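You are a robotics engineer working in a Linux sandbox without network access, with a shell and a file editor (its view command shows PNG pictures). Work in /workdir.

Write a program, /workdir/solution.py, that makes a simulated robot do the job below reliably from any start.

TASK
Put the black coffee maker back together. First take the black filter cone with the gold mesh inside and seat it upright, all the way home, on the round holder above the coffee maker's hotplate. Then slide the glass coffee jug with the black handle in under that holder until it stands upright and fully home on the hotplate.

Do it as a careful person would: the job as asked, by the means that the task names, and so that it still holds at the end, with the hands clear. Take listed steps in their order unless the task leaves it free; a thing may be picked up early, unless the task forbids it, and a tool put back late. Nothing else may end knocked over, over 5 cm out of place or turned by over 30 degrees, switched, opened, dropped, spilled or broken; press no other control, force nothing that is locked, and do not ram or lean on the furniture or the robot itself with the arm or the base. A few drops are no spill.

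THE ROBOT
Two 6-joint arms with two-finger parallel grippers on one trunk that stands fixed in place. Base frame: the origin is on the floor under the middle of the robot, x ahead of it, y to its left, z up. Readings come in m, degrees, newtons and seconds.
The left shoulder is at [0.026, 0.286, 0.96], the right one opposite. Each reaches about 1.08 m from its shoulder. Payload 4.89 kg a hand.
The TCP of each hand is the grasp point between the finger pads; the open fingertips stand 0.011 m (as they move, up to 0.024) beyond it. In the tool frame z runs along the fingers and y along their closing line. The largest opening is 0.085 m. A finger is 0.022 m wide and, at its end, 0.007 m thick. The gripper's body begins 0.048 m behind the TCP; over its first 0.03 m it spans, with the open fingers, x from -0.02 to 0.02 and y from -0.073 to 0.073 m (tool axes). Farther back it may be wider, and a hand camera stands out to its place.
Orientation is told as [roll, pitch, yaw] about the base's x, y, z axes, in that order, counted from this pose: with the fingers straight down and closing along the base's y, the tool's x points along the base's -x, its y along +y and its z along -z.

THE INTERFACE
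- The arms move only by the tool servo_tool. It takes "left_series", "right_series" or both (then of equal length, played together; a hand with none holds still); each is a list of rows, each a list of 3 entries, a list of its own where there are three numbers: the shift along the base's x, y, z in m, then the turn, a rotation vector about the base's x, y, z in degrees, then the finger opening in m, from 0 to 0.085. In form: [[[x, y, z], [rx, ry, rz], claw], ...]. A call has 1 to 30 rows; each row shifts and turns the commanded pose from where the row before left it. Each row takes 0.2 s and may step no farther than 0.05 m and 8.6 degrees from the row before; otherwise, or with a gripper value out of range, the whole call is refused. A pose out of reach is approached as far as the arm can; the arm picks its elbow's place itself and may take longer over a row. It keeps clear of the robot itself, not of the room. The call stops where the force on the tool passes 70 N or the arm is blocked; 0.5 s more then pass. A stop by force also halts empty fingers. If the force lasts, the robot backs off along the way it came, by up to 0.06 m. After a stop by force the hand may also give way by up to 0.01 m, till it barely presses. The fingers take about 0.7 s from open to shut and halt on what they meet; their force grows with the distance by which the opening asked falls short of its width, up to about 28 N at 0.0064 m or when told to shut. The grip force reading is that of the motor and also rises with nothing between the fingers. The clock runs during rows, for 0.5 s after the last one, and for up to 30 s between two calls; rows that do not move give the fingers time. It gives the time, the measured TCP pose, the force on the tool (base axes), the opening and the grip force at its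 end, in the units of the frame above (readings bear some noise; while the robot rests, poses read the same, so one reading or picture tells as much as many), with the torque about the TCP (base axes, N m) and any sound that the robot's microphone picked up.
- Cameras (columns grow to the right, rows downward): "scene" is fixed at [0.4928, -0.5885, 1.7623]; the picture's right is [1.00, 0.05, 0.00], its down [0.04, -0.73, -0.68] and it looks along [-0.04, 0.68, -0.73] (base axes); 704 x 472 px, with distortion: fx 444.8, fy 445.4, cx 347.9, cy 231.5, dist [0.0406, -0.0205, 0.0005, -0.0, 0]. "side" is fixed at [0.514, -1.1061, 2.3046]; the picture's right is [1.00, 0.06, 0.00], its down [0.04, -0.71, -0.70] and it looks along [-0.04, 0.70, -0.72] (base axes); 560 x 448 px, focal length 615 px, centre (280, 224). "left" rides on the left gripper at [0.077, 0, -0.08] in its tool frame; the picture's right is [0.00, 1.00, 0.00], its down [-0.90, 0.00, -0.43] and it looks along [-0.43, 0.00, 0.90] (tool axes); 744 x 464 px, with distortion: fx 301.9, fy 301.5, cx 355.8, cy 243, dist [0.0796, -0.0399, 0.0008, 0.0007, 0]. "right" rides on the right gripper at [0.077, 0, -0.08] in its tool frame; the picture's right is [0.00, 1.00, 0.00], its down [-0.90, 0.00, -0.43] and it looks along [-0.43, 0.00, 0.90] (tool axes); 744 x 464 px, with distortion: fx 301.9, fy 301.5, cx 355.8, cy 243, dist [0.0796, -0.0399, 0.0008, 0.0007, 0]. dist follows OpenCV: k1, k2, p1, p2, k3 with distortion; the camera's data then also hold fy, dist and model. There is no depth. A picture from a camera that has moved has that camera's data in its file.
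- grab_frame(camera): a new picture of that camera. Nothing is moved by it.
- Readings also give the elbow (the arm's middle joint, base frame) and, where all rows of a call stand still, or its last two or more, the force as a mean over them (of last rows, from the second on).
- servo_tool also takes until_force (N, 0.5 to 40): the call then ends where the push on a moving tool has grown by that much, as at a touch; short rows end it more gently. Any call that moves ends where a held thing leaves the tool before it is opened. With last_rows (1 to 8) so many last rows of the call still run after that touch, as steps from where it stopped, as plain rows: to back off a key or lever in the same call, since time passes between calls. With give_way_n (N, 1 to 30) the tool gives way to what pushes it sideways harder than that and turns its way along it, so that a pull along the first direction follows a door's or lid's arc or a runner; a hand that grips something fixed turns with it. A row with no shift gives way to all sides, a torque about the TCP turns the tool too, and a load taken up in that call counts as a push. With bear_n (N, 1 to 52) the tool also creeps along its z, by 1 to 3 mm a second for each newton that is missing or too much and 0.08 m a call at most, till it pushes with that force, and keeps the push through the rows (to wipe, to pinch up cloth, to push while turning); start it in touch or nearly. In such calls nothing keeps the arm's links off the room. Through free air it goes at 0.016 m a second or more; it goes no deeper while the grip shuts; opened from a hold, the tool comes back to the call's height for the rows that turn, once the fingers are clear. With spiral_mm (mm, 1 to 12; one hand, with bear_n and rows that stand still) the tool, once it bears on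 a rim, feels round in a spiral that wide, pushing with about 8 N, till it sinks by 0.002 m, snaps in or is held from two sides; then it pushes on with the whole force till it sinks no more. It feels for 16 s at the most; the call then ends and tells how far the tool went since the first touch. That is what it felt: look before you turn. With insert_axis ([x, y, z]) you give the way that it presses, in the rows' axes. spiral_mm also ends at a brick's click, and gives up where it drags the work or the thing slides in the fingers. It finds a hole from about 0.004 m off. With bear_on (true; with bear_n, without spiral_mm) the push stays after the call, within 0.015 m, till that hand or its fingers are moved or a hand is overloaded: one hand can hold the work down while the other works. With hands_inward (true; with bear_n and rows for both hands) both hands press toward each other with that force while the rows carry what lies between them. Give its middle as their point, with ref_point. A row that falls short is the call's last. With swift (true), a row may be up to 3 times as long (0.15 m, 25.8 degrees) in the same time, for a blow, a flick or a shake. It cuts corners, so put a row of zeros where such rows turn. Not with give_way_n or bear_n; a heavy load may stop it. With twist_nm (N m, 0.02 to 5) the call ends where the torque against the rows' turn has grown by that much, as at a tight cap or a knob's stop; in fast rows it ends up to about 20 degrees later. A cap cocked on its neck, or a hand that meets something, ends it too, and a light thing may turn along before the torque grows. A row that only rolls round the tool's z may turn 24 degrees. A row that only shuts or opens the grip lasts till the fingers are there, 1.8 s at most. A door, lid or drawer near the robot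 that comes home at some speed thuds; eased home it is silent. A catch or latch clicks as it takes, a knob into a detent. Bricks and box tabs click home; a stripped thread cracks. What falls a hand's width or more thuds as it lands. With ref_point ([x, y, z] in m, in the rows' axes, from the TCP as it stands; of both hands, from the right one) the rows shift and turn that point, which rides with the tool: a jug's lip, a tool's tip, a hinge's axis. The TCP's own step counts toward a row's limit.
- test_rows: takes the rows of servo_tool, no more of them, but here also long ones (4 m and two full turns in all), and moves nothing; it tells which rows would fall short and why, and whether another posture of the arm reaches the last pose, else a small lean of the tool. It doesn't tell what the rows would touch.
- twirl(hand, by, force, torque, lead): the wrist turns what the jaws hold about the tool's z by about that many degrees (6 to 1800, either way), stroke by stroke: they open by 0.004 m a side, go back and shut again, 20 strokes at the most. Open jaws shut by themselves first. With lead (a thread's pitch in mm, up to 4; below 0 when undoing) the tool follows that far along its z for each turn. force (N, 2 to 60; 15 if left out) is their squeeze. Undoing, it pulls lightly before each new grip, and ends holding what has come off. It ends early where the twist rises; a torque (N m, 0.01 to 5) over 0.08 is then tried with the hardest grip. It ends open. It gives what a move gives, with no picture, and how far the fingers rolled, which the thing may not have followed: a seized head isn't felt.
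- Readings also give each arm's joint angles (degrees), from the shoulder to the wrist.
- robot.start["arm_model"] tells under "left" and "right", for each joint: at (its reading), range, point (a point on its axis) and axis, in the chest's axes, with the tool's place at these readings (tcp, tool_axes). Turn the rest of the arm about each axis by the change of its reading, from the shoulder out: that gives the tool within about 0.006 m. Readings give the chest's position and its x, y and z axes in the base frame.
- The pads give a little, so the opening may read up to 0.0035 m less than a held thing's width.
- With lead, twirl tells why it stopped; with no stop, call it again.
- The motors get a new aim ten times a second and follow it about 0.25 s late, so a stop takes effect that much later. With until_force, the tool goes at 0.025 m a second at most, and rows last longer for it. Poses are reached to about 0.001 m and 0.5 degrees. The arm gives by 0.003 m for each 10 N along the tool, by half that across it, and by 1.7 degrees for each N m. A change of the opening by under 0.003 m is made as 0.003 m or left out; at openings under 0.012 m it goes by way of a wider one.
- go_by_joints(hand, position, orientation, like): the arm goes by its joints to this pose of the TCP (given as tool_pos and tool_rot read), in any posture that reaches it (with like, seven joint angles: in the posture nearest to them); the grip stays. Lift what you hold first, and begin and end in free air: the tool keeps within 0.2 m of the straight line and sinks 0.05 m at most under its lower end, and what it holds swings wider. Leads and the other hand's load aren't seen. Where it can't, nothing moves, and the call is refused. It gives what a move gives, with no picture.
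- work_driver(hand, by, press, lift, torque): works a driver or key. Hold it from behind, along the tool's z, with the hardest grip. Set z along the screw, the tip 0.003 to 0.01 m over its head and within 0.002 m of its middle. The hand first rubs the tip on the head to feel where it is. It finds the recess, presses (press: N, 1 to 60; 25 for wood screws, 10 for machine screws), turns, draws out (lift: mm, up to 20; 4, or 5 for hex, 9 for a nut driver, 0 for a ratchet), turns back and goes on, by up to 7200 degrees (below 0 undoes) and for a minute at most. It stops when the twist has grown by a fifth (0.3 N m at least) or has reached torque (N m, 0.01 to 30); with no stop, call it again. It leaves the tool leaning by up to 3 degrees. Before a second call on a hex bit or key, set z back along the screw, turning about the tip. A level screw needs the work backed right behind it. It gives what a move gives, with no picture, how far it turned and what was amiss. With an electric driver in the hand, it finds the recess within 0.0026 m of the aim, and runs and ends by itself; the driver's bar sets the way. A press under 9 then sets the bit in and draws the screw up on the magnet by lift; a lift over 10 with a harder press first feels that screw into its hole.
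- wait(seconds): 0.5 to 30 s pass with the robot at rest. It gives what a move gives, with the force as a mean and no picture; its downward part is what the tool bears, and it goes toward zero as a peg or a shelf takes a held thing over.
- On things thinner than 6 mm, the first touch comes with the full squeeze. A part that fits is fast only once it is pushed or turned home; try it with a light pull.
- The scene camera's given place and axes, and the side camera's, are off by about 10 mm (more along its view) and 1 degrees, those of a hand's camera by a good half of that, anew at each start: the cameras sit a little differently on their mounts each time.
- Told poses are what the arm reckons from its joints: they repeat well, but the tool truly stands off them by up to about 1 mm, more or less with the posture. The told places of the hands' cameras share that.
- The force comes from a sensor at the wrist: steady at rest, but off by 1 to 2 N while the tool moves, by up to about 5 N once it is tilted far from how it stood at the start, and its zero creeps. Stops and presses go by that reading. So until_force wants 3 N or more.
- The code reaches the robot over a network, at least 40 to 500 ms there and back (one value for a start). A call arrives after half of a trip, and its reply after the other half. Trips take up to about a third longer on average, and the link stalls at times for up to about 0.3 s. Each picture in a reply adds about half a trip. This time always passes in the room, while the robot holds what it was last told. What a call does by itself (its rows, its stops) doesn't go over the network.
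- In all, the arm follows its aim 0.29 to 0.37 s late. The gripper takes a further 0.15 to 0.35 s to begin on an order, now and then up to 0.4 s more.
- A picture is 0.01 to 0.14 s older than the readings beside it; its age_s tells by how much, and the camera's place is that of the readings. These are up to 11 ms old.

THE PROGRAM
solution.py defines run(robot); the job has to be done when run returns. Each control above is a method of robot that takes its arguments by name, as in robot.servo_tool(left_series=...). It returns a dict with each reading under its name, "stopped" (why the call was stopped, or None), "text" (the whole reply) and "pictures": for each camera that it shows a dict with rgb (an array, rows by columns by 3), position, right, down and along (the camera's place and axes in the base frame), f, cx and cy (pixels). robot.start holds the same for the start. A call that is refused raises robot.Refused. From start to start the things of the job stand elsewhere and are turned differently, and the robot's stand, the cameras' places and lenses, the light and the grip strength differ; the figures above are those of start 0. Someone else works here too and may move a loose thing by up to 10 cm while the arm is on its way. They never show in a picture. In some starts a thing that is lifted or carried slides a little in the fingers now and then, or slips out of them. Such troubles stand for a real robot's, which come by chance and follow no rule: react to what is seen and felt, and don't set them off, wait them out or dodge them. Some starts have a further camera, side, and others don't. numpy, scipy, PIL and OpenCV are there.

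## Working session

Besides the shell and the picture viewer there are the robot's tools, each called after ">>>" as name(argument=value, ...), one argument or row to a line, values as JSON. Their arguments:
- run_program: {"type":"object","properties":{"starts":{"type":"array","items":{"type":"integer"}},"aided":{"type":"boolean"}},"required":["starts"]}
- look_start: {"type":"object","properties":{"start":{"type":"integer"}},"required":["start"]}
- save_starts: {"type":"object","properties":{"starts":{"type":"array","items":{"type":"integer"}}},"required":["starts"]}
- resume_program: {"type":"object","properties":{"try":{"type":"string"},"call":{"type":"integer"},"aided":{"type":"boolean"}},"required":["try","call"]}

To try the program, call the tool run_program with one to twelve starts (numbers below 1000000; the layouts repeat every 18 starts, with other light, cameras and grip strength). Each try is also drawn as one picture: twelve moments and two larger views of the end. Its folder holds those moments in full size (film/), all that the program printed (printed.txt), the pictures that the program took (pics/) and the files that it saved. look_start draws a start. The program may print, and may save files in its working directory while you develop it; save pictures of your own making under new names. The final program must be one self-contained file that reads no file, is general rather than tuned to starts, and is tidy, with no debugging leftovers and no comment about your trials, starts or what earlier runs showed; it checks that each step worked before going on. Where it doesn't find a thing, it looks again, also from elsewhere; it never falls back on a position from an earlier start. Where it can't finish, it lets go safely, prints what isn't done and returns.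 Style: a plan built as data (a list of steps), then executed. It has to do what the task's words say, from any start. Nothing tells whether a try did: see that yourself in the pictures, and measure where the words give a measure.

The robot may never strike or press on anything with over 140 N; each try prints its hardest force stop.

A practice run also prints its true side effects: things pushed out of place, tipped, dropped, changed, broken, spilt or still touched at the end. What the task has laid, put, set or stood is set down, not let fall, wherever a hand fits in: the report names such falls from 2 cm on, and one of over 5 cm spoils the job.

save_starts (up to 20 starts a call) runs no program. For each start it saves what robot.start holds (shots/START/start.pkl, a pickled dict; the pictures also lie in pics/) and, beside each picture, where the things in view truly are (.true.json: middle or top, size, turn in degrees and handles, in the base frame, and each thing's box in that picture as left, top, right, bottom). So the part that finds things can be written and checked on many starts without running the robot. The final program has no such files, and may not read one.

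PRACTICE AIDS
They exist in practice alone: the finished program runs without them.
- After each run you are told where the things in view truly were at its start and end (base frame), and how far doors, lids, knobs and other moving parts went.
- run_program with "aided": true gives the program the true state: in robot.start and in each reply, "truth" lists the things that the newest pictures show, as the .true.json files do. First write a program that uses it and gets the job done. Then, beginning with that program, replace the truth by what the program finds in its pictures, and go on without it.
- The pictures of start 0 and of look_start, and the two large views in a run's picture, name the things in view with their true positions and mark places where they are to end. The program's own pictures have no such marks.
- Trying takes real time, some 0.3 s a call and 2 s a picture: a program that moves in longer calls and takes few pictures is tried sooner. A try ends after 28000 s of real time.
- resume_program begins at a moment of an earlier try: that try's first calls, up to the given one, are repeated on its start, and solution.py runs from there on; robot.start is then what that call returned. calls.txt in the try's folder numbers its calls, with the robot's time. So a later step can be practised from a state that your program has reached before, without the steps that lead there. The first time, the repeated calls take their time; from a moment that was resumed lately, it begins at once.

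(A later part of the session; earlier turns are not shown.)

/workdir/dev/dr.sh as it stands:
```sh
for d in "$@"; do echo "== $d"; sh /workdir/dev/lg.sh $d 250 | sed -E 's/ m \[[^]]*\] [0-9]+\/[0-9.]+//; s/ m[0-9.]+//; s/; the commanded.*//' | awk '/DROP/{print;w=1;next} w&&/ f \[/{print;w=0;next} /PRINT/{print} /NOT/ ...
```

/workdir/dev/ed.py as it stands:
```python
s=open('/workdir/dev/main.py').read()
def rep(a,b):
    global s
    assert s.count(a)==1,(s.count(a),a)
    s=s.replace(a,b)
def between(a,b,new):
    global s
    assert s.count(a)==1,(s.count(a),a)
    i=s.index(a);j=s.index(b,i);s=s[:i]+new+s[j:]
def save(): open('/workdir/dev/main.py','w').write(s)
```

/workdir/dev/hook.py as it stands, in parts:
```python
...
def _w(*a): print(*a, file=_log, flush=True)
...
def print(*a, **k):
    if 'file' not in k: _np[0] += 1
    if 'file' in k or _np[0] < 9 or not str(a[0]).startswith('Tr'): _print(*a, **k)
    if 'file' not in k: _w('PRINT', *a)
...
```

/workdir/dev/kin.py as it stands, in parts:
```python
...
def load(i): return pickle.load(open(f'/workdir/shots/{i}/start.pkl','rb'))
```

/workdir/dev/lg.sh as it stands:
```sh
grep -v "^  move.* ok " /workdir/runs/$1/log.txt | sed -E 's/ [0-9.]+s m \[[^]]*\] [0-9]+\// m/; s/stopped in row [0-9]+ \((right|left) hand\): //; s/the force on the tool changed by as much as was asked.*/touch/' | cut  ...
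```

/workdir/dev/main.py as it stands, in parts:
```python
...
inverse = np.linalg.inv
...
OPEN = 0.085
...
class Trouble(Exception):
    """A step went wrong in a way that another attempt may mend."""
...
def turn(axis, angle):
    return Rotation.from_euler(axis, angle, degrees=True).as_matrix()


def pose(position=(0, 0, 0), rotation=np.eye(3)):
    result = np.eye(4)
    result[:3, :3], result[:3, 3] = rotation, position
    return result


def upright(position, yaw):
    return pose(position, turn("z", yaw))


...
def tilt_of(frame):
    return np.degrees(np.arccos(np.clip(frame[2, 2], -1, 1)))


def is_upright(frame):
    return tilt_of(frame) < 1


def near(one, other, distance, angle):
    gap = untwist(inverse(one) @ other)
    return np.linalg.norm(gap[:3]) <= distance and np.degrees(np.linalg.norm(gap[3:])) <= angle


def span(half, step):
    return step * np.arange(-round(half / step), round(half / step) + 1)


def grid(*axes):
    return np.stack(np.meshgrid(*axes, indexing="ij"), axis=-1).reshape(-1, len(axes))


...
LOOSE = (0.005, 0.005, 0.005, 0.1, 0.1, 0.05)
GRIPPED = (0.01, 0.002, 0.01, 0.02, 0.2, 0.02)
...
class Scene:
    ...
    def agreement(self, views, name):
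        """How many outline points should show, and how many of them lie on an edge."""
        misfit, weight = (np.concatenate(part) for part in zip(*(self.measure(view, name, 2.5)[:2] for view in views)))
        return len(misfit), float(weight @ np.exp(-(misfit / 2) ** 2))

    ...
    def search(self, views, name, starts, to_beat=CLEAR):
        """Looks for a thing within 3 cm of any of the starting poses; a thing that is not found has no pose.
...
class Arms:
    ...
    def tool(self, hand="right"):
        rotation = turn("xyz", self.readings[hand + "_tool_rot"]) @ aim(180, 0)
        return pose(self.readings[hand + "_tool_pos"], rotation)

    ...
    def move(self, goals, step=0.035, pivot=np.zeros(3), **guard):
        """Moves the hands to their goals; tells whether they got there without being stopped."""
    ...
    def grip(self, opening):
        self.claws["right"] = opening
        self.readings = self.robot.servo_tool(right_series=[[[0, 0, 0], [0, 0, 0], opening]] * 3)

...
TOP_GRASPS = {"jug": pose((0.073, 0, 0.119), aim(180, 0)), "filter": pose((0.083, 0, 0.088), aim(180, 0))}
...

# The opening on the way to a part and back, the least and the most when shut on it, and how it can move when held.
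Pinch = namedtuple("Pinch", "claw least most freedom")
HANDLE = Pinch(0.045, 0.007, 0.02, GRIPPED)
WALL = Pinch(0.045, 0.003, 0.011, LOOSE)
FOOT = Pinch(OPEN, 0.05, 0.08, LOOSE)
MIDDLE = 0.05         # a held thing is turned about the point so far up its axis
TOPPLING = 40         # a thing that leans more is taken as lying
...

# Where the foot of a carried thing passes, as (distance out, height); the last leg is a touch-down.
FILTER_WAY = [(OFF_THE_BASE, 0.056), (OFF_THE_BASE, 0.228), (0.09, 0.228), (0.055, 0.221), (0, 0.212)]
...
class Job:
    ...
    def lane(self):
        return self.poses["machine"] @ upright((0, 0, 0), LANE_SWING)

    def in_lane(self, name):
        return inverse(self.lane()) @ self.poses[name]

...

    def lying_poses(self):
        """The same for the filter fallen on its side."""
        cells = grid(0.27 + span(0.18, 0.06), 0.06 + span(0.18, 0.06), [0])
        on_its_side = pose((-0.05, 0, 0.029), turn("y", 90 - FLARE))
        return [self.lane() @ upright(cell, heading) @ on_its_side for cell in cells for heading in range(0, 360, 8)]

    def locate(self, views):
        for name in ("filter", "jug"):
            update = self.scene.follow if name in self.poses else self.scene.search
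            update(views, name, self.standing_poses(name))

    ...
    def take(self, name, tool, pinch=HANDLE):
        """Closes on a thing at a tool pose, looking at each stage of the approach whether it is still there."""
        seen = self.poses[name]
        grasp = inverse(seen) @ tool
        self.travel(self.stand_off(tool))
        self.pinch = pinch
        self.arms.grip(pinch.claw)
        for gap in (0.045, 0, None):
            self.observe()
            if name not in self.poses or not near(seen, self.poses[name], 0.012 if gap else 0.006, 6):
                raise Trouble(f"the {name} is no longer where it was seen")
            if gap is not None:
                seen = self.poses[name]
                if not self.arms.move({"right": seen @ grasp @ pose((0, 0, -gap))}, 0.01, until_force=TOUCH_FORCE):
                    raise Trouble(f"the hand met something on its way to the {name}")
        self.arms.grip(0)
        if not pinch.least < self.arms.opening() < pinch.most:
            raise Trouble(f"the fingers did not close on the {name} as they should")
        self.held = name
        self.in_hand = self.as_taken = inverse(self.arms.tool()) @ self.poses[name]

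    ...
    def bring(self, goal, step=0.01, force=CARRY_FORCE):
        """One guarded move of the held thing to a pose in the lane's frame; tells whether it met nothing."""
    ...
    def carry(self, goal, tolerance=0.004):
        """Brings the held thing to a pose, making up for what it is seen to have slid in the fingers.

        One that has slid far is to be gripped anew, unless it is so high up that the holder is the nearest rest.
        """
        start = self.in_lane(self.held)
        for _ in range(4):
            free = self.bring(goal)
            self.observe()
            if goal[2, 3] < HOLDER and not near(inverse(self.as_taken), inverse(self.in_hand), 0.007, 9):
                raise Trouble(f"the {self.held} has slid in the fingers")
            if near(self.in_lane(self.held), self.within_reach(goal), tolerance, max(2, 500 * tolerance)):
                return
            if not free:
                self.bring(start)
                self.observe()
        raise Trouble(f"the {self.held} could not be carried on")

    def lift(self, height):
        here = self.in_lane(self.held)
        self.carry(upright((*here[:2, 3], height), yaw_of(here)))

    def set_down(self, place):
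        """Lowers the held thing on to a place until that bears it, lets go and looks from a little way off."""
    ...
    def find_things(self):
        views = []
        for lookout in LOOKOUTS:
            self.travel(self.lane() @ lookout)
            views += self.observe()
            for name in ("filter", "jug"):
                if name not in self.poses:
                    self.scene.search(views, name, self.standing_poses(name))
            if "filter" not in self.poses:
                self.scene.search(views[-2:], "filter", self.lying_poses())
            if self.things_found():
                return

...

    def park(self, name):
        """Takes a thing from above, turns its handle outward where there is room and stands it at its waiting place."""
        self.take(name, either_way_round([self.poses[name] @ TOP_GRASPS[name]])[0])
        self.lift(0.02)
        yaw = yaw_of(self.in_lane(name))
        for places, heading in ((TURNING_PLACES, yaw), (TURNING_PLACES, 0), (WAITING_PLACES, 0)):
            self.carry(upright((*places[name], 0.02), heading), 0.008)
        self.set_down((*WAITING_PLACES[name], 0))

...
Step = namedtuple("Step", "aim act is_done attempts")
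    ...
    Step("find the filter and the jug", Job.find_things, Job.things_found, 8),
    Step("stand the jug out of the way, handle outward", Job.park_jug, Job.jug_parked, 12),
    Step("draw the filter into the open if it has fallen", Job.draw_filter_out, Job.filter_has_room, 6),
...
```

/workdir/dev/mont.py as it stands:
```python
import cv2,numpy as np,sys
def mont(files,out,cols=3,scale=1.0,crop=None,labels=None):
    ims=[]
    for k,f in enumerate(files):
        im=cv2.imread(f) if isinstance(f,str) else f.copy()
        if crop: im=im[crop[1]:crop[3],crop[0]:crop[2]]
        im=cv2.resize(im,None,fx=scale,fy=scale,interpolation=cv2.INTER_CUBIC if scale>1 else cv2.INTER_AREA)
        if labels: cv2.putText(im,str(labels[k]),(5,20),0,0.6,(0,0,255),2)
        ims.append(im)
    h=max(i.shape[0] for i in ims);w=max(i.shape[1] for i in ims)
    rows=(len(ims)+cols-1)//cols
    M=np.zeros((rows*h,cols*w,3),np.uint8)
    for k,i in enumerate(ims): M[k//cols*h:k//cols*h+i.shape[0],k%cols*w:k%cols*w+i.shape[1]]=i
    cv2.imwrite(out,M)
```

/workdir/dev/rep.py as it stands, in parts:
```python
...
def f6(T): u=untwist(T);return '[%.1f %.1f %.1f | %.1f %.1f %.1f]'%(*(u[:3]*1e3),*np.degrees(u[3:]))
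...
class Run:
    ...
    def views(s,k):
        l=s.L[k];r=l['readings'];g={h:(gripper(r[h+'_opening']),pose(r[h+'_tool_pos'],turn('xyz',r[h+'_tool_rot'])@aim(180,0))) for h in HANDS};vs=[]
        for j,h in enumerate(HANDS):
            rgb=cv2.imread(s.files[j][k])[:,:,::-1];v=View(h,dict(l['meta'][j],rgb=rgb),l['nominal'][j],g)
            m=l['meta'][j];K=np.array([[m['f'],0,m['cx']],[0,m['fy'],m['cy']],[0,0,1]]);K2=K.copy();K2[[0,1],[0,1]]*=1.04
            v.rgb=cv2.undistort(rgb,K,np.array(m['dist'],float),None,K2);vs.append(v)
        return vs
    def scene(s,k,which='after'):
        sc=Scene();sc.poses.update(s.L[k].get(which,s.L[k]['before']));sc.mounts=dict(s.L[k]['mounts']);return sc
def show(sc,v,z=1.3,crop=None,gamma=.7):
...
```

```bash
cd /workdir && sed -i 's/WALL = Pinch(0.045, 0.003, 0.011, LOOSE)/WALL = Pinch(0.045, 0.0015, 0.011, LOOSE)/' dev/main.py && cat > dev/drop2.py <<'EOF'


# ---- deliberate falls, for practice
_todo = []
_carry = Job.carry
def _carry2(s, goal, *a):
    if not _todo: _todo[:] = list(CASES[int(round(s.poses['machine'][0, 3] * 20)) % 11]) + [None]
    c = _todo[0]
    if c and s.held == c[0] and s.pinch is HANDLE and 180 - tilt_of(s.arms.tool()) > 40 and near(goal, pose((c[1], 0, c[2])), 0.002, 5):
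        _todo.pop(0); s.bring(pose((c[3], 0, c[4]))); _w('DROP', c)
        s.arms.grip(0.045); s.pinch = Pinch(0.045, 1, 2, GRIPPED); raise Trouble('dropped')
    return _carry(s, goal, *a)
Job.carry = _carry2
EOF
(cat dev/main.py dev/hook.py; cat <<'EOF'
F = lambda x: ('filter', .16, .228, x, .056)
J = lambda x: ('jug', .11, .052, x, .052)
CASES = [[F(.12), F(.10), J(.14), J(.08)], [F(.09), F(.11), J(.12), J(.06)], [F(.08), J(.10), J(.04)]]
EOF
cat dev/drop2.py) > solution.py && python -c "import solution"; rm -f log.txt
```

```text
(no output)
```

>>> run_program(
  starts=[0,5,12],
)

```text
start 0: the program ran to its end; ended at 1236 s after 495 calls; force stops 0; side effects: none; picture: runs/019_start0/film.png
truly, at the start (base frame, m): permanent mesh coffee filter middle [0.548, 0.152, 0.988], turned -90.0 degrees; coffee maker filter seat top [0.548, 0.17, 1.098], turned -84.0 degrees; coffee jug middle [0.567, -0.215, 0.962], turned 104.0 degrees; coffee maker hotplate top [0.548, 0.17, 0.94], turned -84.0 degrees; coffee maker water tank middle [0.531, 0.329, 1.133], turned -84.0 degrees; microwave timer dial middle [0.633, -0.154, 1.529], turned to 0.0 degrees (shut 0.0, open 300.0); hood light button middle [0.566, -0.39, 1.476], slid to -0.0 (shut 0.0, open 0.003); microwave door middle [0.661, 0.081, 1.576], turned to 0.0 degrees (shut 0.0, open 100.0); microwave power dial middle [0.633, -0.154, 1.634], turned to 180.0 degrees (shut 0.0, open 180.0)
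truly, at the end (base frame, m): permanent mesh coffee filter middle [0.547, 0.151, 1.146], turned -93.0 degrees; coffee maker filter seat top [0.548, 0.17, 1.098], turned -84.0 degrees; coffee jug middle [0.559, 0.015, 0.967], turned -98.0 degrees; coffee maker hotplate top [0.548, 0.17, 0.94], turned -84.0 degrees; coffee maker switch middle [0.468, 0.127, 0.921], slid to -0.0 (shut 0.0, open 0.003); coffee maker water tank middle [0.531, 0.329, 1.133], turned -84.0 degrees; oven temperature knob middle [0.391, -0.435, 0.8], turned to 0.0 degrees (shut 0.0, open 250.0); coffee maker middle [0.54, 0.245, 1.077], turned -84.0 degrees; cutlery drawer middle [0.606, -0.16, 0.777], slid to 0.0 (shut 0.0, open 0.408); kitchen roll middle [0.8, -0.125, 1.021], turned -90.0 degrees; kitchen roll holder middle [0.8, -0.125, 1.062], turned -90.0 degrees; front left plate knob middle [0.391, -0.545, 0.8], turned to 0.0 degrees (shut 0.0, open 180.0); hood light button middle [0.566, -0.39, 1.476], slid to -0.0 (shut 0.0, open 0.003); kitchen roll middle [0.87, -0.24, 1.012], turned -90.0 degrees
truly, parts that move: microwave timer dial turns from 0 (shut) to 300 (open) degrees: 0 at the start, 0 to 0 on the way, 0 at the end; hood light button slides from 0 (shut) to 3 (open) mm: -0 at the start, -0 to -0 on the way, -0 at the end; microwave door turns from 0 (shut) to 100 (open) degrees: 0 at the start, 0 to 0 on the way, 0 at the end; microwave power dial turns from 0 (shut) to 180 (open) degrees: 180 at the start, 180 to 180 on the way, 180 at the end; coffee maker switch slides from 0 (shut) to 3 (open) mm: -0 at the start, -0 to -0 on the way, -0 at the end; toaster lever slides from 0 (shut) to 72 (open) mm: -0 at the start, -0 to -0 on the way, -0 at the end; toaster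 browning dial turns from 0 (shut) to 250 (open) degrees: 100 at the start, 100 to 100 on the way, 100 at the end; cutlery drawer slides from 0 (shut) to 408 (open) mm: 0 at the start, 0 to 0 on the way, 0 at the end
Trouble: dropped
Trouble: the filter is no longer where it was seen
Trouble: the filter slipped out of the fingers
Trouble: the filter has slid in the fingers
Trouble: dropped
Trouble: the jug has slid in the fingers
Trouble: the jug has slid in the fingers
Trouble: dropped
Not done: find the filter and the jug; stand the jug out of the way, handle outward; draw the filter into the open if it has fallen; stand it up if it has fallen; turn its handle outward if it stands on the counter; seat the filter on its holder; slide the jug home on the hotplate; draw the hand clear

start 5: the program ran to its end; ended at 1110 s after 487 calls; force stops 0; side effects: none; picture: runs/019_start5/film.png
truly, at the start (base frame, m): permanent mesh coffee filter middle [0.598, 0.102, 0.988], turned -90.0 degrees; coffee maker filter seat top [0.598, 0.12, 1.098], turned -84.0 degrees; coffee jug middle [0.559, -0.204, 0.962], turned 114.0 degrees; coffee maker water tank middle [0.581, 0.279, 1.133], turned -84.0 degrees; microwave timer dial middle [0.683, -0.204, 1.529], turned to 0.0 degrees (shut 0.0, open 300.0); coffee maker middle [0.59, 0.195, 1.077], turned -84.0 degrees; hood light button middle [0.616, -0.44, 1.476], slid to -0.0 (shut 0.0, open 0.003); coffee maker switch middle [0.518, 0.077, 0.921], slid to -0.0 (shut 0.0, open 0.003)
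truly, at the end (base frame, m): permanent mesh coffee filter middle [0.597, 0.102, 1.146], turned -94.0 degrees; coffee maker filter seat top [0.598, 0.12, 1.098], turned -84.0 degrees; coffee jug middle [0.597, -0.054, 0.968], turned -102.0 degrees; coffee maker hotplate top [0.598, 0.12, 0.94], turned -84.0 degrees; coffee maker switch middle [0.518, 0.077, 0.921], slid to -0.0 (shut 0.0, open 0.003); coffee maker water tank middle [0.581, 0.279, 1.133], turned -84.0 degrees; oven temperature knob middle [0.441, -0.485, 0.8], turned to 0.0 degrees (shut 0.0, open 250.0); coffee maker middle [0.59, 0.195, 1.077], turned -84.0 degrees; cutlery drawer middle [0.656, -0.21, 0.777], slid to 0.0 (shut 0.0, open 0.408); kitchen roll middle [0.85, -0.175, 1.021], turned -90.0 degrees; kitchen roll holder middle [0.85, -0.175, 1.062], turned -90.0 degrees; front left plate knob middle [0.441, -0.595, 0.8], turned to 0.0 degrees (shut 0.0, open 180.0); hood light button middle [0.616, -0.44, 1.476], slid to -0.0 (shut 0.0, open 0.003)
truly, parts that move: microwave timer dial turns from 0 (shut) to 300 (open) degrees: 0 at the start, 0 to 0 on the way, 0 at the end; hood light button slides from 0 (shut) to 3 (open) mm: -0 at the start, -0 to -0 on the way, -0 at the end; coffee maker switch slides from 0 (shut) to 3 (open) mm: -0 at the start, -0 to -0 on the way, -0 at the end; toaster cancel button slides from 0 (shut) to 2 (open) mm: -0 at the start, -0 to -0 on the way, -0 at the end; toaster lever slides from 0 (shut) to 72 (open) mm: -0 at the start, -0 to -0 on the way, -0 at the end; toaster browning dial turns from 0 (shut) to 250 (open) degrees: 100 at the start, 100 to 100 on the way, 100 at the end; cutlery drawer slides from 0 (shut) to 408 (open) mm: 0 at the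 start, 0 to 0 on the way, 0 at the end; oven temperature knob turns from 0 (shut) to 250 (open) degrees: 0 at the start, 0 to 0 on the way, 0 at the end
Trouble: the jug is no longer where it was seen
Trouble: dropped
Trouble: the filter has slid in the fingers
Trouble: the filter is no longer where it was seen
Trouble: dropped
Trouble: the filter is no longer where it was seen
Trouble: dropped
Not done: find the filter and the jug; stand the jug out of the way, handle outward; draw the filter into the open if it has fallen; stand it up if it has fallen; turn its handle outward if it stands on the counter; seat the filter on its holder; slide the jug home on the hotplate; draw the hand clear

start 12: the program ran to its end; ended at 1067 s after 229 calls; force stops 0; side effects: none; picture: runs/019_start12/film.png
truly, at the start (base frame, m): permanent mesh coffee filter middle [0.648, 0.152, 0.988], turned -90.0 degrees; coffee maker filter seat top [0.648, 0.17, 1.098], turned -84.0 degrees; coffee jug middle [0.569, -0.066, 0.962], turned -159.0 degrees; coffee maker water tank middle [0.631, 0.329, 1.133], turned -84.0 degrees; coffee maker middle [0.64, 0.245, 1.077], turned -84.0 degrees; coffee maker switch middle [0.568, 0.127, 0.921], slid to -0.0 (shut 0.0, open 0.003); microwave timer dial middle [0.733, -0.154, 1.529], turned to 0.0 degrees (shut 0.0, open 300.0)
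truly, at the end (base frame, m): permanent mesh coffee filter middle [0.647, -0.024, 0.943], turned -102.0 degrees; coffee maker filter seat top [0.648, 0.17, 1.098], turned -84.0 degrees; coffee jug middle [0.753, -0.28, 0.962], turned -93.0 degrees; coffee maker hotplate top [0.648, 0.17, 0.94], turned -84.0 degrees; coffee maker switch middle [0.568, 0.127, 0.921], slid to -0.0 (shut 0.0, open 0.003); coffee maker water tank middle [0.631, 0.329, 1.133], turned -84.0 degrees; oven temperature knob middle [0.491, -0.435, 0.8], turned to 0.0 degrees (shut 0.0, open 250.0); coffee maker middle [0.64, 0.245, 1.077], turned -84.0 degrees; cutlery drawer middle [0.706, -0.16, 0.777], slid to 0.0 (shut 0.0, open 0.408); kitchen roll middle [0.9, -0.125, 1.021], turned -90.0 degrees; kitchen roll holder middle [0.9, -0.125, 1.062], turned -90.0 degrees; front left plate knob middle [0.491, -0.545, 0.8], turned to 0.0 degrees (shut 0.0, open 180.0); hood light button middle [0.666, -0.39, 1.476], slid to -0.0 (shut 0.0, open 0.003); kitchen roll middle [0.97, -0.24, 1.012], turned -90.0 degrees
truly, parts that move: coffee maker switch slides from 0 (shut) to 3 (open) mm: -0 at the start, -0 to -0 on the way, -0 at the end; microwave timer dial turns from 0 (shut) to 300 (open) degrees: 0 at the start, 0 to 0 on the way, 0 at the end; hood light button slides from 0 (shut) to 3 (open) mm: -0 at the start, -0 to -0 on the way, -0 at the end; toaster cancel button slides from 0 (shut) to 2 (open) mm: -0 at the start, -0 to -0 on the way, -0 at the end; toaster lever slides from 0 (shut) to 72 (open) mm: -0 at the start, -0 to -0 on the way, -0 at the end; toaster browning dial turns from 0 (shut) to 250 (open) degrees: 100 at the start, 100 to 100 on the way, 100 at the end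; cutlery drawer slides from 0 (shut) to 408 (open) mm: 0 at the start, 0 to 0 on the way, 0 at the end; oven temperature knob turns from 0 (shut) to 250 (open) degrees: 0 at the start, 0 to 0 on the way, 0 at the end
Trouble: the jug is no longer where it was seen
Trouble: dropped
Not done: find the filter and the jug; stand the jug out of the way, handle outward; draw the filter into the open if it has fallen; stand it up if it has fallen; turn its handle outward if it stands on the counter; seat the filter on its holder; slide the jug home on the hotplate; draw the hand clear
```

```bash
cd /workdir/dev && N=14 sh dr.sh 019_start0 019_start5 019_start12 | grep -v dropped | sed -E 's/ j \[4[12].*//'; cat > t10.py <<'EOF'
from rep import *
import sys
ims=[]
for n in ('019_start0','019_start5','019_start12'):
    r=Run(n);k=len(r.L)-2
    l,rr=r.views(k)[0],r.views(k-1)[1]
    ims.append(np.hstack([cv2.rotate((255*(l.rgb[:,:,::-1]/255.)**.7).astype(np.uint8),cv2.ROTATE_180)[134:464,150:650],(255*(rr.rgb[:,:,::-1]/255.)**.7).astype(np.uint8)[20:350,120:620]]))
cv2.imwrite('m1.png',np.vstack(ims))
EOF
python t10.py
```

```text
== 019_start0
DROP ('filter', 0.16, 0.228, 0.12, 0.056)
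look 32 - f [152.7 13.8 25.8 | 0.1 48.9 -20.6] 504/0.81
PRINT Trouble: the filter is no longer where it was seen
  move 605.1 NOT [0.5687, -0.0409, 1.0079] [-0.2, 0.2, 43.5] F [-1.1, -0.3, 1.1] 0.0 [25, 20, 0, 86, 106, 90, -19] the held thing left the tool
PRINT Trouble: the filter slipped out of the fingers
PRINT Trouble: the filter has slid in the fingers
DROP ('filter', 0.16, 0.228, 0.1, 0.056)
look 69 - f [155.4 2.1 0.0 | -0.0 -0.0 -4.1] 487/0.89
PRINT Trouble: the jug has slid in the fingers
PRINT Trouble: the jug has slid in the fingers
DROP ('jug', 0.11, 0.052, 0.14, 0.052)
== 019_start5
PRINT Trouble: the jug is no longer where it was seen
DROP ('filter', 0.16, 0.228, 0.09, 0.056)
look 23 - f [162.1 30.2 32.6 | -48.6 56.9 -34.1] 421/0.81
PRINT Trouble: the filter has slid in the fingers
PRINT Trouble: the filter is no longer where it was seen
DROP ('filter', 0.16, 0.228, 0.11, 0.056)
look 73 - f [148.5 15.3 25.5 | 8.6 48.7 3.3] 494/0.79
PRINT Trouble: the filter is no longer where it was seen
DROP ('jug', 0.11, 0.052, 0.12, 0.052)
look 112 - f [0.9 0.9 198.0 | 0.0 -0.0 -0.4] 90/0.88
PRINT Not done: find the filter and the jug; stand the jug out of the way, handle outward; draw the filter into the open if it has fallen; stand it up
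== 019_start12
PRINT Trouble: the jug is no longer where it was seen
DROP ('filter', 0.16, 0.228, 0.08, 0.056)
PRINT Not done: find the filter and the jug; stand the jug out of the way, handle outward; draw the filter into the open if it has fallen; stand it up
```

View /workdir/dev/m1.png

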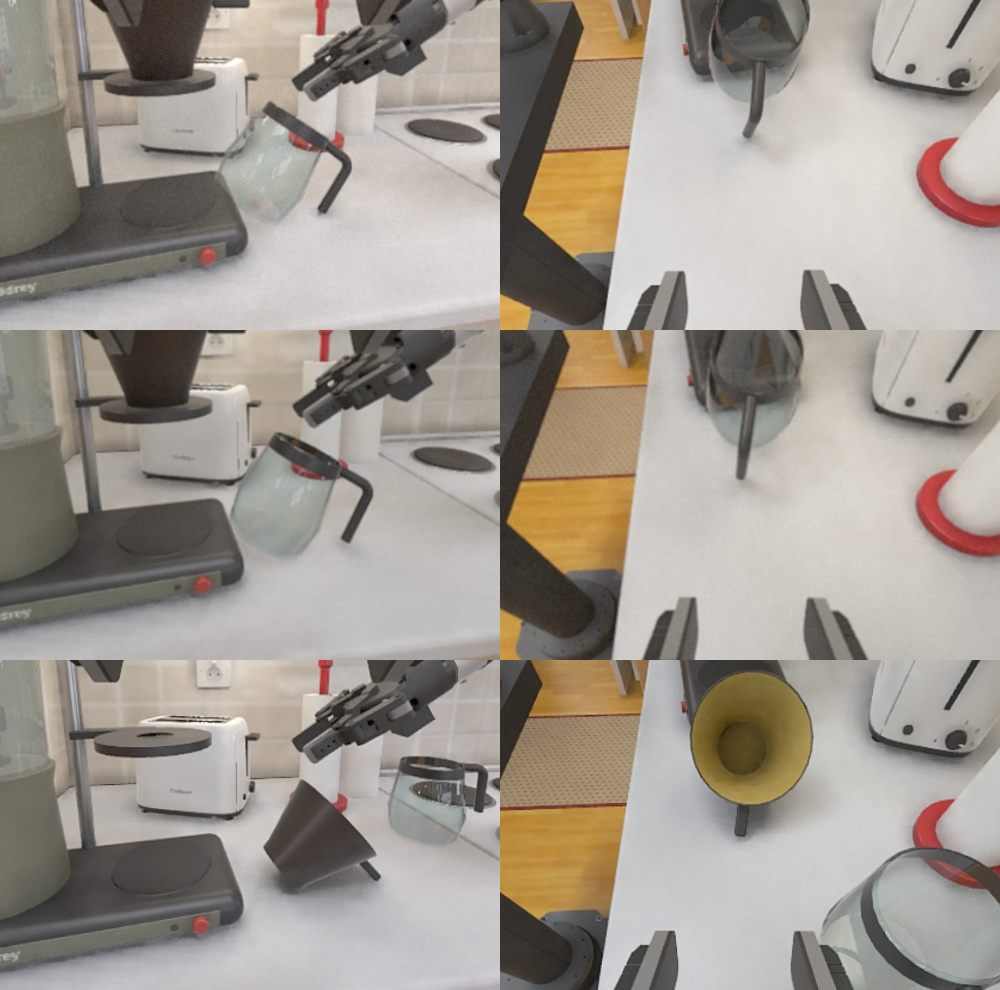

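```bash
cd /workdir/dev && cat > e5.py <<'EOF'
from ed import *
between('''    def lying_poses(self):''','''    def locate(''','''    def fallen_poses(self, name):
        """The same for a thing that has tipped over."""
        fall = FALLS[name]
        return [self.lane() @ upright((x, y, fall.foot * np.sin(np.radians(tilt))), heading)
                @ pose((-MIDDLE * np.sin(np.radians(tilt)), 0, 0), turn("y", tilt))
                for x, y, heading, tilt in grid(fall.outs, fall.sides, fall.headings, fall.tilts)]

''')
rep('''# Where the foot of a carried thing passes''','''# How a thing that slips out may come to rest: the filter on its side or its handle, the jug tipped off the base.
Fall = namedtuple("Fall", "foot outs sides headings tilts")
FALLS = {"filter": Fall(0.033, 0.27 + span(0.12, 0.06), 0.03 + span(0.12, 0.06), range(0, 360, 8), (49, 73)),
         "jug": Fall(0.05, (0.12, 0.18, 0.24), (-0.03, 0.03), span(48, 8), (8, 16, 24, 32, 40))}

# Where the foot of a carried thing passes''')
rep('''            if "filter" not in self.poses:
                self.scene.search(views[-2:], "filter", self.lying_poses())
''','''                if name not in self.poses:
                    self.scene.search(views[-2:], name, self.fallen_poses(name))
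''')
save()
EOF
python e5.py; cat > t11.py <<'EOF'
from rep import *
import time
st=pickle.load(open('/workdir/shots/0/start.pkl','rb'))
class R: start=st
ims=[]
for n,name in (('019_start0','jug'),('019_start5','jug'),('019_start12','filter')):
    r=Run(n)
    for k in range(len(r.L)-4,len(r.L)):
        j=Job(R);j.scene=r.scene(k);j.poses=j.scene.poses;v=r.views(k);t=time.process_time()
        ok=j.scene.search(v,name,j.fallen_poses(name));c,m=j.scene.agreement(v,name) if ok else (1,0)
        print(n,k,ok and (f6(j.in_lane(name)),round(tilt_of(j.poses[name]))),c,round(m/c,2),round(time.process_time()-t))
        if k==len(r.L)-4: ims.append(np.hstack([show(j.scene,x,z=.85) for x in v]))
cv2.imwrite('m1.png',np.vstack(ims))
EOF
python t11.py
```

```text
019_start0 120 ('[99.5 16.5 29.5 | -5.8 33.8 -3.8]', 34) 230 0.92 4
019_start0 121 ('[100.1 13.7 29.4 | -6.5 33.5 -1.8]', 34) 273 0.87 4
019_start0 122 ('[98.9 14.2 29.6 | -6.2 34.3 -2.5]', 35) 412 0.68 4
019_start0 123 ('[100.0 12.6 29.6 | -6.2 33.8 -1.2]', 34) 259 0.9 3
019_start5 121 ('[126.2 18.4 20.7 | -1.5 24.7 -10.6]', 25) 258 0.86 4
019_start5 122 ('[125.3 10.5 21.8 | -2.8 25.3 -6.8]', 25) 252 0.88 4
019_start5 123 ('[124.6 9.9 21.9 | -3.4 25.4 -7.9]', 26) 320 0.69 4
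019_start5 124 ('[124.9 3.9 23.0 | -3.5 25.2 -4.5]', 25) 257 0.91 3
019_start12 51 ('[145.5 5.8 25.7 | -8.3 48.0 -2.7]', 49) 317 0.77 21
019_start12 52 ('[146.0 8.0 25.4 | -7.6 48.2 -3.4]', 49) 364 0.9 23
019_start12 53 ('[144.4 6.1 26.2 | -8.5 48.6 -4.1]', 49) 252 0.79 15
019_start12 54 ('[145.7 7.2 25.1 | -7.9 48.2 -3.2]', 49) 344 0.84 22
```

```bash
cd /workdir/dev && cat > e6.py <<'EOF'
from ed import *
rep('''not near(seen, self.poses[name], 0.012 if gap else 0.006, 6):''','''not near(tool, self.poses[name] @ grasp, 0.012 if gap else 0.006, 6):''')
rep('''        seen = self.poses[name]
        grasp = inverse(seen) @ tool
''','''        grasp = inverse(self.poses[name]) @ tool
''')
rep('''                seen = self.poses[name]
                if not self.arms.move({"right": seen @ grasp @ pose((0, 0, -gap))}''','''                tool = self.poses[name] @ grasp
                if not self.arms.move({"right": tool @ pose((0, 0, -gap))}''')
rep('''    def park(self, name):''','''    def stand_jug_up(self):
        """Draws a jug that has tipped off the machine's base away from it and stands it on the counter."""
        self.take("jug", self.poses["jug"] @ TOP_GRASPS["jug"])
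        self.carry(pose((0.07, 0, 0.015)) @ self.in_lane("jug"), 0.008)
        self.lift(0.02)
        self.set_down((*self.in_lane("jug")[:2, 3], 0))

    def jug_stands(self):
        return is_upright(self.poses["jug"])

    def park(self, name):''')
rep('''    Step("stand the jug out of the way, handle outward"''','''    Step("stand the jug up if it has tipped", Job.stand_jug_up, Job.jug_stands, 8),
    Step("stand it out of the way, handle outward"''')
save()
EOF
python e6.py; cd ..; (cat dev/main.py dev/hook.py; cat <<'EOF'
F = lambda x: ('filter', .16, .228, x, .056)
J = lambda x: ('jug', .11, .052, x, .052)
CASES = [[J(.14), J(.08), J(.13)], [J(.12), J(.06), J(.09)], [F(.08), F(.065), J(.10), J(.04)]]
EOF
cat dev/drop2.py) > solution.py && python -c "import solution"; rm -f log.txt
```

```text
(no output)
```

>>> run_program(
  starts=[14,7,12],
)

```text
start 14: the program ran to its end; ended at 905 s after 483 calls; force stops 0; side effects: none; picture: runs/020_start14/film.png
truly, at the start (base frame, m): permanent mesh coffee filter middle [0.548, 0.202, 0.988], turned -90.0 degrees; coffee maker filter seat top [0.548, 0.22, 1.098], turned -84.0 degrees; coffee jug middle [0.518, -0.081, 0.962], turned 79.0 degrees; coffee maker hotplate top [0.548, 0.22, 0.94], turned -84.0 degrees; coffee maker water tank middle [0.531, 0.379, 1.133], turned -84.0 degrees; microwave timer dial middle [0.633, -0.104, 1.529], turned to 0.0 degrees (shut 0.0, open 300.0); hood light button middle [0.566, -0.34, 1.476], slid to -0.0 (shut 0.0, open 0.003); coffee maker middle [0.54, 0.295, 1.077], turned -84.0 degrees; microwave door middle [0.661, 0.131, 1.576], turned to 0.0 degrees (shut 0.0, open 100.0); coffee maker switch middle [0.468, 0.177, 0.921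], slid to -0.0 (shut 0.0, open 0.003)
truly, at the end (base frame, m): permanent mesh coffee filter middle [0.547, 0.204, 1.146], turned -93.0 degrees; coffee maker filter seat top [0.548, 0.22, 1.098], turned -84.0 degrees; coffee jug middle [0.547, 0.197, 1.002], turned -93.0 degrees; coffee maker hotplate top [0.548, 0.22, 0.94], turned -84.0 degrees; coffee maker switch middle [0.468, 0.177, 0.921], slid to -0.0 (shut 0.0, open 0.003); kitchen roll middle [0.8, -0.075, 1.021], turned -90.0 degrees; coffee maker water tank middle [0.531, 0.379, 1.133], turned -84.0 degrees; kitchen roll holder middle [0.8, -0.075, 1.062], turned -90.0 degrees; coffee maker middle [0.54, 0.295, 1.077], turned -84.0 degrees; toaster cancel button middle [0.768, 0.086, 0.936], slid to -0.0 (shut 0.0, open 0.002); toaster lever middle [0.824, 0.153, 1.023], slid to -0.0 (shut 0.0, open 0.072); microwave timer dial middle [0.633, -0.104, 1.529], turned to 0.0 degrees (shut 0.0, open 300.0); toaster browning dial middle [0.823, 0.062, 0.936], turned to 100.0 degrees (shut 0.0, open 250.0); kitchen roll middle [0.87, -0.19, 1.012], turned -90.0 degrees; cutlery drawer middle [0.606, -0.11, 0.777], slid to 0.0 (shut 0.0, open 0.408); toaster middle [0.834, 0.181, 0.99], turned -20.0 degrees
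truly, parts that move: microwave timer dial turns from 0 (shut) to 300 (open) degrees: 0 at the start, 0 to 0 on the way, 0 at the end; hood light button slides from 0 (shut) to 3 (open) mm: -0 at the start, -0 to -0 on the way, -0 at the end; microwave door turns from 0 (shut) to 100 (open) degrees: 0 at the start, 0 to 0 on the way, 0 at the end; coffee maker switch slides from 0 (shut) to 3 (open) mm: -0 at the start, -0 to -0 on the way, -0 at the end; toaster lever slides from 0 (shut) to 72 (open) mm: -0 at the start, -0 to -0 on the way, -0 at the end; toaster browning dial turns from 0 (shut) to 250 (open) degrees: 100 at the start, 100 to 100 on the way, 100 at the end; cutlery drawer slides from 0 (shut) to 408 (open) mm: 0 at the start, 0 to 0 on the way, 0 at the end; toaster cancel button slides from 0 (shut) to 2 (open) mm: -0 at the start, -0 to -0 on the way, -0 at the end
Trouble: the jug is no longer where it was seen
Trouble: the jug slipped out of the fingers
Trouble: the jug has slid in the fingers
Trouble: the jug has slid in the fingers
Trouble: the jug has slid in the fingers
Trouble: the jug slipped out of the fingers
Trouble: dropped
Trouble: dropped
Done: the filter is seated on its holder and the jug stands home on the hotplate.

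start 7: the program ran to its end; ended at 347 s after 206 calls; force stops 0; side effects: none; picture: runs/020_start7/film.png
truly, at the start (base frame, m): permanent mesh coffee filter middle [0.598, 0.152, 0.988], turned -90.0 degrees; coffee maker filter seat top [0.598, 0.17, 1.098], turned -84.0 degrees; coffee jug middle [0.684, -0.217, 0.962], turned -74.0 degrees; coffee maker water tank middle [0.581, 0.329, 1.133], turned -84.0 degrees; microwave timer dial middle [0.683, -0.154, 1.529], turned to 0.0 degrees (shut 0.0, open 300.0); hood light button middle [0.616, -0.39, 1.476], slid to -0.0 (shut 0.0, open 0.003); microwave power dial middle [0.683, -0.154, 1.634], turned to 180.0 degrees (shut 0.0, open 180.0); microwave door middle [0.711, 0.081, 1.576], turned to 0.0 degrees (shut 0.0, open 100.0)
truly, at the end (base frame, m): permanent mesh coffee filter middle [0.597, 0.152, 1.146], turned -93.0 degrees; coffee maker filter seat top [0.598, 0.17, 1.098], turned -84.0 degrees; coffee jug middle [0.596, 0.147, 1.002], turned -93.0 degrees; coffee maker hotplate top [0.598, 0.17, 0.94], turned -84.0 degrees; coffee maker switch middle [0.518, 0.127, 0.921], slid to -0.0 (shut 0.0, open 0.003); kitchen roll middle [0.85, -0.125, 1.021], turned -90.0 degrees; coffee maker water tank middle [0.581, 0.329, 1.133], turned -84.0 degrees; kitchen roll holder middle [0.85, -0.125, 1.062], turned -90.0 degrees; toaster cancel button middle [0.818, 0.036, 0.936], slid to -0.0 (shut 0.0, open 0.002); coffee maker middle [0.59, 0.245, 1.077], turned -84.0 degrees; toaster lever middle [0.874, 0.103, 1.023], slid to -0.0 (shut 0.0, open 0.072); microwave timer dial middle [0.683, -0.154, 1.529], turned to 0.0 degrees (shut 0.0, open 300.0); toaster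 browning dial middle [0.873, 0.012, 0.936], turned to 100.0 degrees (shut 0.0, open 250.0); kitchen roll middle [0.92, -0.24, 1.012], turned -90.0 degrees; cutlery drawer middle [0.656, -0.16, 0.777], slid to 0.0 (shut 0.0, open 0.408); toaster middle [0.884, 0.131, 0.99], turned -20.0 degrees
truly, parts that move: microwave timer dial turns from 0 (shut) to 300 (open) degrees: 0 at the start, 0 to 0 on the way, 0 at the end; hood light button slides from 0 (shut) to 3 (open) mm: -0 at the start, -0 to -0 on the way, -0 at the end; microwave power dial turns from 0 (shut) to 180 (open) degrees: 180 at the start, 180 to 180 on the way, 180 at the end; microwave door turns from 0 (shut) to 100 (open) degrees: 0 at the start, 0 to 0 on the way, 0 at the end; coffee maker switch slides from 0 (shut) to 3 (open) mm: -0 at the start, -0 to -0 on the way, -0 at the end; toaster lever slides from 0 (shut) to 72 (open) mm: -0 at the start, -0 to -0 on the way, -0 at the end; toaster browning dial turns from 0 (shut) to 250 (open) degrees: 100 at the start, 100 to 100 on the way, 100 at the end; cutlery drawer slides from 0 (shut) to 408 (open) mm: 0 at the start, 0 to 0 on the way, 0 at the end
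Trouble: dropped
Trouble: dropped
Done: the filter is seated on its holder and the jug stands home on the hotplate.

start 12: the program ran to its end; ended at 1132 s after 604 calls; force stops 0; side effects: none; picture: runs/020_start12/film.png
truly, at the start (base frame, m): permanent mesh coffee filter middle [0.648, 0.152, 0.988], turned -90.0 degrees; coffee maker filter seat top [0.648, 0.17, 1.098], turned -84.0 degrees; coffee jug middle [0.569, -0.066, 0.962], turned -159.0 degrees; coffee maker water tank middle [0.631, 0.329, 1.133], turned -84.0 degrees; coffee maker middle [0.64, 0.245, 1.077], turned -84.0 degrees; coffee maker switch middle [0.568, 0.127, 0.921], slid to -0.0 (shut 0.0, open 0.003); microwave timer dial middle [0.733, -0.154, 1.529], turned to 0.0 degrees (shut 0.0, open 300.0)
truly, at the end (base frame, m): permanent mesh coffee filter middle [0.647, 0.152, 1.146], turned -94.0 degrees; coffee maker filter seat top [0.648, 0.17, 1.098], turned -84.0 degrees; coffee jug middle [0.647, 0.146, 1.002], turned -93.0 degrees; coffee maker hotplate top [0.648, 0.17, 0.94], turned -84.0 degrees; coffee maker switch middle [0.568, 0.127, 0.921], slid to -0.0 (shut 0.0, open 0.003); kitchen roll middle [0.9, -0.125, 1.021], turned -90.0 degrees; coffee maker water tank middle [0.631, 0.329, 1.133], turned -84.0 degrees; kitchen roll holder middle [0.9, -0.125, 1.062], turned -90.0 degrees; toaster cancel button middle [0.868, 0.036, 0.936], slid to -0.0 (shut 0.0, open 0.002); coffee maker middle [0.64, 0.245, 1.077], turned -84.0 degrees; toaster lever middle [0.924, 0.102, 1.023], slid to -0.0 (shut 0.0, open 0.072); microwave timer dial middle [0.733, -0.154, 1.529], turned to 0.0 degrees (shut 0.0, open 300.0); toaster browning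 dial middle [0.923, 0.012, 0.936], turned to 100.0 degrees (shut 0.0, open 250.0); kitchen roll middle [0.97, -0.24, 1.012], turned -90.0 degrees; cutlery drawer middle [0.706, -0.16, 0.777], slid to 0.0 (shut 0.0, open 0.408); toaster middle [0.934, 0.131, 0.99], turned -20.0 degrees
truly, parts that move: coffee maker switch slides from 0 (shut) to 3 (open) mm: -0 at the start, -0 to -0 on the way, -0 at the end; microwave timer dial turns from 0 (shut) to 300 (open) degrees: 0 at the start, 0 to 0 on the way, 0 at the end; hood light button slides from 0 (shut) to 3 (open) mm: -0 at the start, -0 to -0 on the way, -0 at the end; toaster cancel button slides from 0 (shut) to 2 (open) mm: -0 at the start, -0 to -0 on the way, -0 at the end; toaster lever slides from 0 (shut) to 72 (open) mm: -0 at the start, -0 to -0 on the way, -0 at the end; toaster browning dial turns from 0 (shut) to 250 (open) degrees: 100 at the start, 100 to 100 on the way, 100 at the end; cutlery drawer slides from 0 (shut) to 408 (open) mm: 0 at the start, 0 to 0 on the way, 0 at the end; oven temperature knob turns from 0 (shut) to 250 (open) degrees: 0 at the start, 0 to 0 on the way, 0 at the end
Trouble: dropped
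Trouble: the filter has slid in the fingers
Trouble: the filter is no longer where it was seen
Trouble: the filter slipped out of the fingers
Trouble: the filter has slid in the fingers
Trouble: dropped
Trouble: the filter has slid in the fingers
Trouble: the filter has slid in the fingers
Done: the filter is seated on its holder and the jug stands home on the hotplate.
```

```bash
cd /workdir; for r in 020_start14 020_start7 020_start12; do echo "== $r"; sh dev/lg.sh $r 250 | sed -E 's/ m \[[^]]*\] [0-9]+\/[0-9.]+//; s/ m[0-9.]+//; s/; the commanded.*//; s/ [0-9.]+s / /' | awk '/DROP/{print;w=1;n=$2;next} w&&/^look/&&((n~/jug/&&/ j \[/)||(n~/filter/&&/ f \[/)){print;w=0;next} /PRINT Trouble: the (filter has|filter is)/{print p; print} {p=$0}' | cut -c1-150 | head -24; done
```

```text
== 020_start14
DROP ('jug', 0.11, 0.052, 0.14, 0.052)
look 62 - f [-1.0 0.7 198.0 | 0.0 -0.0 -0.1] 90/0.93 j [150.0 0.6 0.0 | 0.0 0.0 -6.1] 373/0.88
DROP ('jug', 0.11, 0.052, 0.08, 0.052)
look 69 - f [-1.0 0.9 198.0 | 0.0 -0.0 0.1] 89/0.93 j [102.6 12.2 28.7 | -5.2 34.0 -4.1] 421/0.80
DROP ('jug', 0.11, 0.052, 0.13, 0.052)
look 98 - f [-0.7 0.6 198.0 | 0.0 -0.0 -0.0] 89/0.91 j [144.7 6.3 0.0 | 0.0 0.0 -31.8] 371/0.89
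== 020_start7
DROP ('jug', 0.11, 0.052, 0.12, 0.052)
look 32 - f [-0.1 1.0 198.0 | -0.0 0.0 -0.1] 89/0.87 j [126.8 7.4 22.1 | -2.4 25.5 -8.6] 471/0.84
DROP ('jug', 0.11, 0.052, 0.06, 0.052)
look 45 - f [-0.2 0.1 198.0 | -0.0 0.0 -0.2] 91/0.90 j [64.4 -1.9 40.0 | -0.0 -0.0 0.4] 283/0.89
== 020_start12
DROP ('filter', 0.16, 0.228, 0.08, 0.056)
look 21 - f [139.1 43.9 32.5 | -56.0 47.4 -17.5] 412/0.87 j [419.4 129.3 0.0 | -0.0 -0.0 0.1] 118/0.85
look 29 filter f [314.0 -40.1 52.1 | -76.3 -29.1 84.5] 560/0.76 SLID [5.6 5.8 -0.0 | 2.3 -2.3 -3.3]
PRINT Trouble: the filter has slid in the fingers
look 32 - f [313.6 -37.7 33.6 | -77.7 -26.7 83.9] 551/0.77 j [418.5 129.1 0.0 | -0.0 -0.0 -0.1] 355/0.79
PRINT Trouble: the filter is no longer where it was seen
look 62 filter f [198.4 -1.6 20.0 | -0.2 -13.6 -0.6] 524/0.89 SLID [28.4 -0.8 -35.9 | -0.2 -13.5 -0.6]
PRINT Trouble: the filter has slid in the fingers
DROP ('filter', 0.16, 0.228, 0.065, 0.056)
look 69 - f [69.7 -2.1 40.0 | 0.0 -0.0 -5.8] 437/0.93 j [418.9 127.4 0.0 | -0.0 -0.0 -2.5] 121/0.87
look 73 filter f [73.1 -3.4 42.5 | 0.1 -2.3 -5.1] 551/0.91 SLID [4.1 -0.6 -13.7 | 0.2 -2.2 0.1]
PRINT Trouble: the filter has slid in the fingers
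look 79 filter f [167.0 0.2 40.7 | 0.1 -4.3 -0.7] 601/0.88 SLID [7.6 0.1 -14.5 | 0.1 -4.2 -0.3]
PRINT Trouble: the filter has slid in the fingers
DROP ('jug', 0.11, 0.052, 0.1, 0.052)
look 124 - f [0.3 0.5 198.0 | -0.0 -0.0 -0.1] 97/0.94 j [102.0 2.5 28.9 | -4.4 33.7 2.7] 421/0.86
DROP ('jug', 0.11, 0.052, 0.04, 0.052)
look 143 - f [0.2 0.4 198.0 | -0.0 -0.0 -0.4] 99/0.93 j [52.9 -2.4 40.0 | 0.0 0.0 -1.3] 289/0.93
```

```bash
cd /workdir/dev && cat > e7.py <<'EOF'
from ed import *
between('''# The opening on the way to a part and back''','''MIDDLE = ''','''# The opening on the way to a part and back, the least and the most when shut on it, how the part can move
# between the pads, and the shift and the turn there that call for a new grip.
Pinch = namedtuple("Pinch", "claw least most freedom play")
HANDLE = Pinch(0.045, 0.007, 0.02, GRIPPED, (0.007, 9))
WALL = Pinch(0.045, 0.0015, 0.011, LOOSE, (0.012, 15))
FOOT = Pinch(OPEN, 0.05, 0.08, LOOSE, (0.012, 15))
''')
rep('''inverse(self.in_hand), 0.007, 9):''','''inverse(self.in_hand), *self.pinch.play):''')
save()
EOF
python e7.py; sed -i 's/Pinch(0.045, 1, 2, GRIPPED)/HANDLE._replace(least=1)/' drop2.py; cp main.py main_v4.py; cp main.py ../solution.py; awk '/^# -+ the job/{p=1} p' main.py | sed -n 1,75p; awk 'length>120{print FILENAME": "FNR": "length}' main.py; wc -l main.py
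```

```text
# ---------------------------------------------------------------- the job

# Places are given in the lane's frame: it starts on the counter under the holder and its x axis leads out of
# the machine's open side, swung toward the robot so that the wrist stays out from under the cooker hood.
LANE_SWING = -9
CRUISE = 0.19         # the hand travels at this height: over the jug, with the wrist under the wall cupboards
HUB = (0.27, 0, CRUISE)
TURNING_PLACES = {"jug": (0.38, 0.02), "filter": (0.27, -0.025)}
WAITING_PLACES = {"jug": (0.42, 0.13), "filter": (0.17, 0)}
ROOMY = (0.3, -0.03)  # over this place the wrist has the most room and reach
RIGHTING_HEADING = 160  # a lying filter's mouth is swung this way, so that the tipping hand misses the jug
OFF_THE_BASE = 0.16   # from this far out a thing clears the machine on its way up or down

FIRST_LOOKOUTS = [    # base frame, short of the counter: (left, right)
    (pose((0.3, 0.2, 1.32), aim(180, -10)), pose((0.33, -0.12, 1.3), aim(195, -5))),
    (pose((0.3, 0.08, 1.3), aim(195, -25)), pose((0.33, -0.25, 1.28), aim(215, -20))),
]
WATCH = pose((0.07, -0.24, 0.27), aim(264, -52))
SURVEY = [            # (left, right)
    (pose((-0.01, -0.22, 0.35), aim(270, -15)), pose((0.29, -0.15, 0.3), aim(260, 0))),
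    (pose((0.05, -0.22, 0.26), aim(295, -35)), pose((0.23, -0.04, 0.27), aim(170, 35))),
    (WATCH, pose((0.2, 0, 0.22), aim(180, 57))),
]
LOOKOUTS = [pose((0.3, -0.12, CRUISE), aim(270, -15)), pose((0.48, 0, CRUISE), aim(180, 55)),
            pose((0.18, 0, CRUISE), aim(180, 55)), pose((0.42, -0.1, CRUISE), aim(240, -20))]
LAST_LOOK = pose((0.25, 0, 0.27), aim(180, 69))

# Tool poses in the frame of the thing that pinch its handle: from behind to put it home, from above to turn it.
GRASPS = {"jug": pose((0.09, 0, 0.11), aim(180, 62)), "filter": pose((0.086, 0, 0.084), aim(180, 57))}
TOP_GRASPS = {"jug": pose((0.073, 0, 0.119), aim(180, 0)), "filter": pose((0.083, 0, 0.088), aim(180, 0))}
FLIP = pose(rotation=turn("z", 180))

# The opening on the way to a part and back, the least and the most when shut on it, how the part can move
# between the pads, and the shift and the turn there that call for a new grip.
Pinch = namedtuple("Pinch", "claw least most freedom play")
HANDLE = Pinch(0.045, 0.007, 0.02, GRIPPED, (0.007, 9))
WALL = Pinch(0.045, 0.0015, 0.011, LOOSE, (0.012, 15))
FOOT = Pinch(OPEN, 0.05, 0.08, LOOSE, (0.012, 15))
MIDDLE = 0.05         # a held thing is turned about the point so far up its axis
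TOPPLING = 40         # a thing that leans more is taken as lying
MOST_TILT = 76        # beyond this the forearm comes near the counter

# How a thing that slips out may come to rest: the filter on its side or its handle, the jug tipped off the base.
Fall = namedtuple("Fall", "foot outs sides headings tilts")
FALLS = {"filter": Fall(0.033, 0.27 + span(0.12, 0.06), 0.03 + span(0.12, 0.06), range(0, 360, 8), (49, 73)),
         "jug": Fall(0.05, (0.12, 0.18, 0.24), (-0.03, 0.03), span(48, 8), (8, 16, 24, 32, 40))}

# Where the foot of a carried thing passes, as (distance out, height); the last leg is a touch-down.
FILTER_WAY = [(OFF_THE_BASE, 0.056), (OFF_THE_BASE, 0.228), (0.09, 0.228), (0.055, 0.221), (0, 0.212)]
JUG_WAY = [(0.17, 0.025), (OFF_THE_BASE, 0.052), (0.11, 0.052), (0.055, 0.051), (0, 0.05)]
HOME_TOLERANCE = 0.003
CARRY_FORCE = 6
TOUCH_FORCE = 4


def either_way_round(tools):
    """Those of the tool poses, and of the same with the camera on the other side, that the wrist can take."""
    return [frame for tool in tools for frame in (tool, tool @ FLIP) if 50 < wrist_azimuth(frame[:3, :3]) < 345]


def lowest_side(lying):
    """The direction in which a lying filter meets the counter, counted about its axis from the handle."""
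    return np.degrees(np.arctan2(-lying[2, 1], -lying[2, 0]))


def wall_grasps(lying):
    """Tool poses that pinch the rim of a lying filter from above, at either side where the handle leaves room."""
    return [lying @ upright((0, 0, 0), lowest_side(lying) + side * 100)
            @ pose((0.0655, 0, 0.103), turn("y", FLARE) @ aim(-side * 90, 60))
            for side in (1, -1) if not 68 < -side * lowest_side(lying) % 360 < 180]


def foot_grasp(lying):
    """The tool pose that takes a lying filter across its foot, leaning away from its mouth."""
    return lying @ upright((0, 0, 0), lowest_side(lying)) @ pose((-0.004, 0, 0.004), aim(0, 98))
main.py: 294: 121
main.py: 363: 122
main.py: 435: 121
main.py: 469: 123
main.py: 590: 123
954 main.py
```

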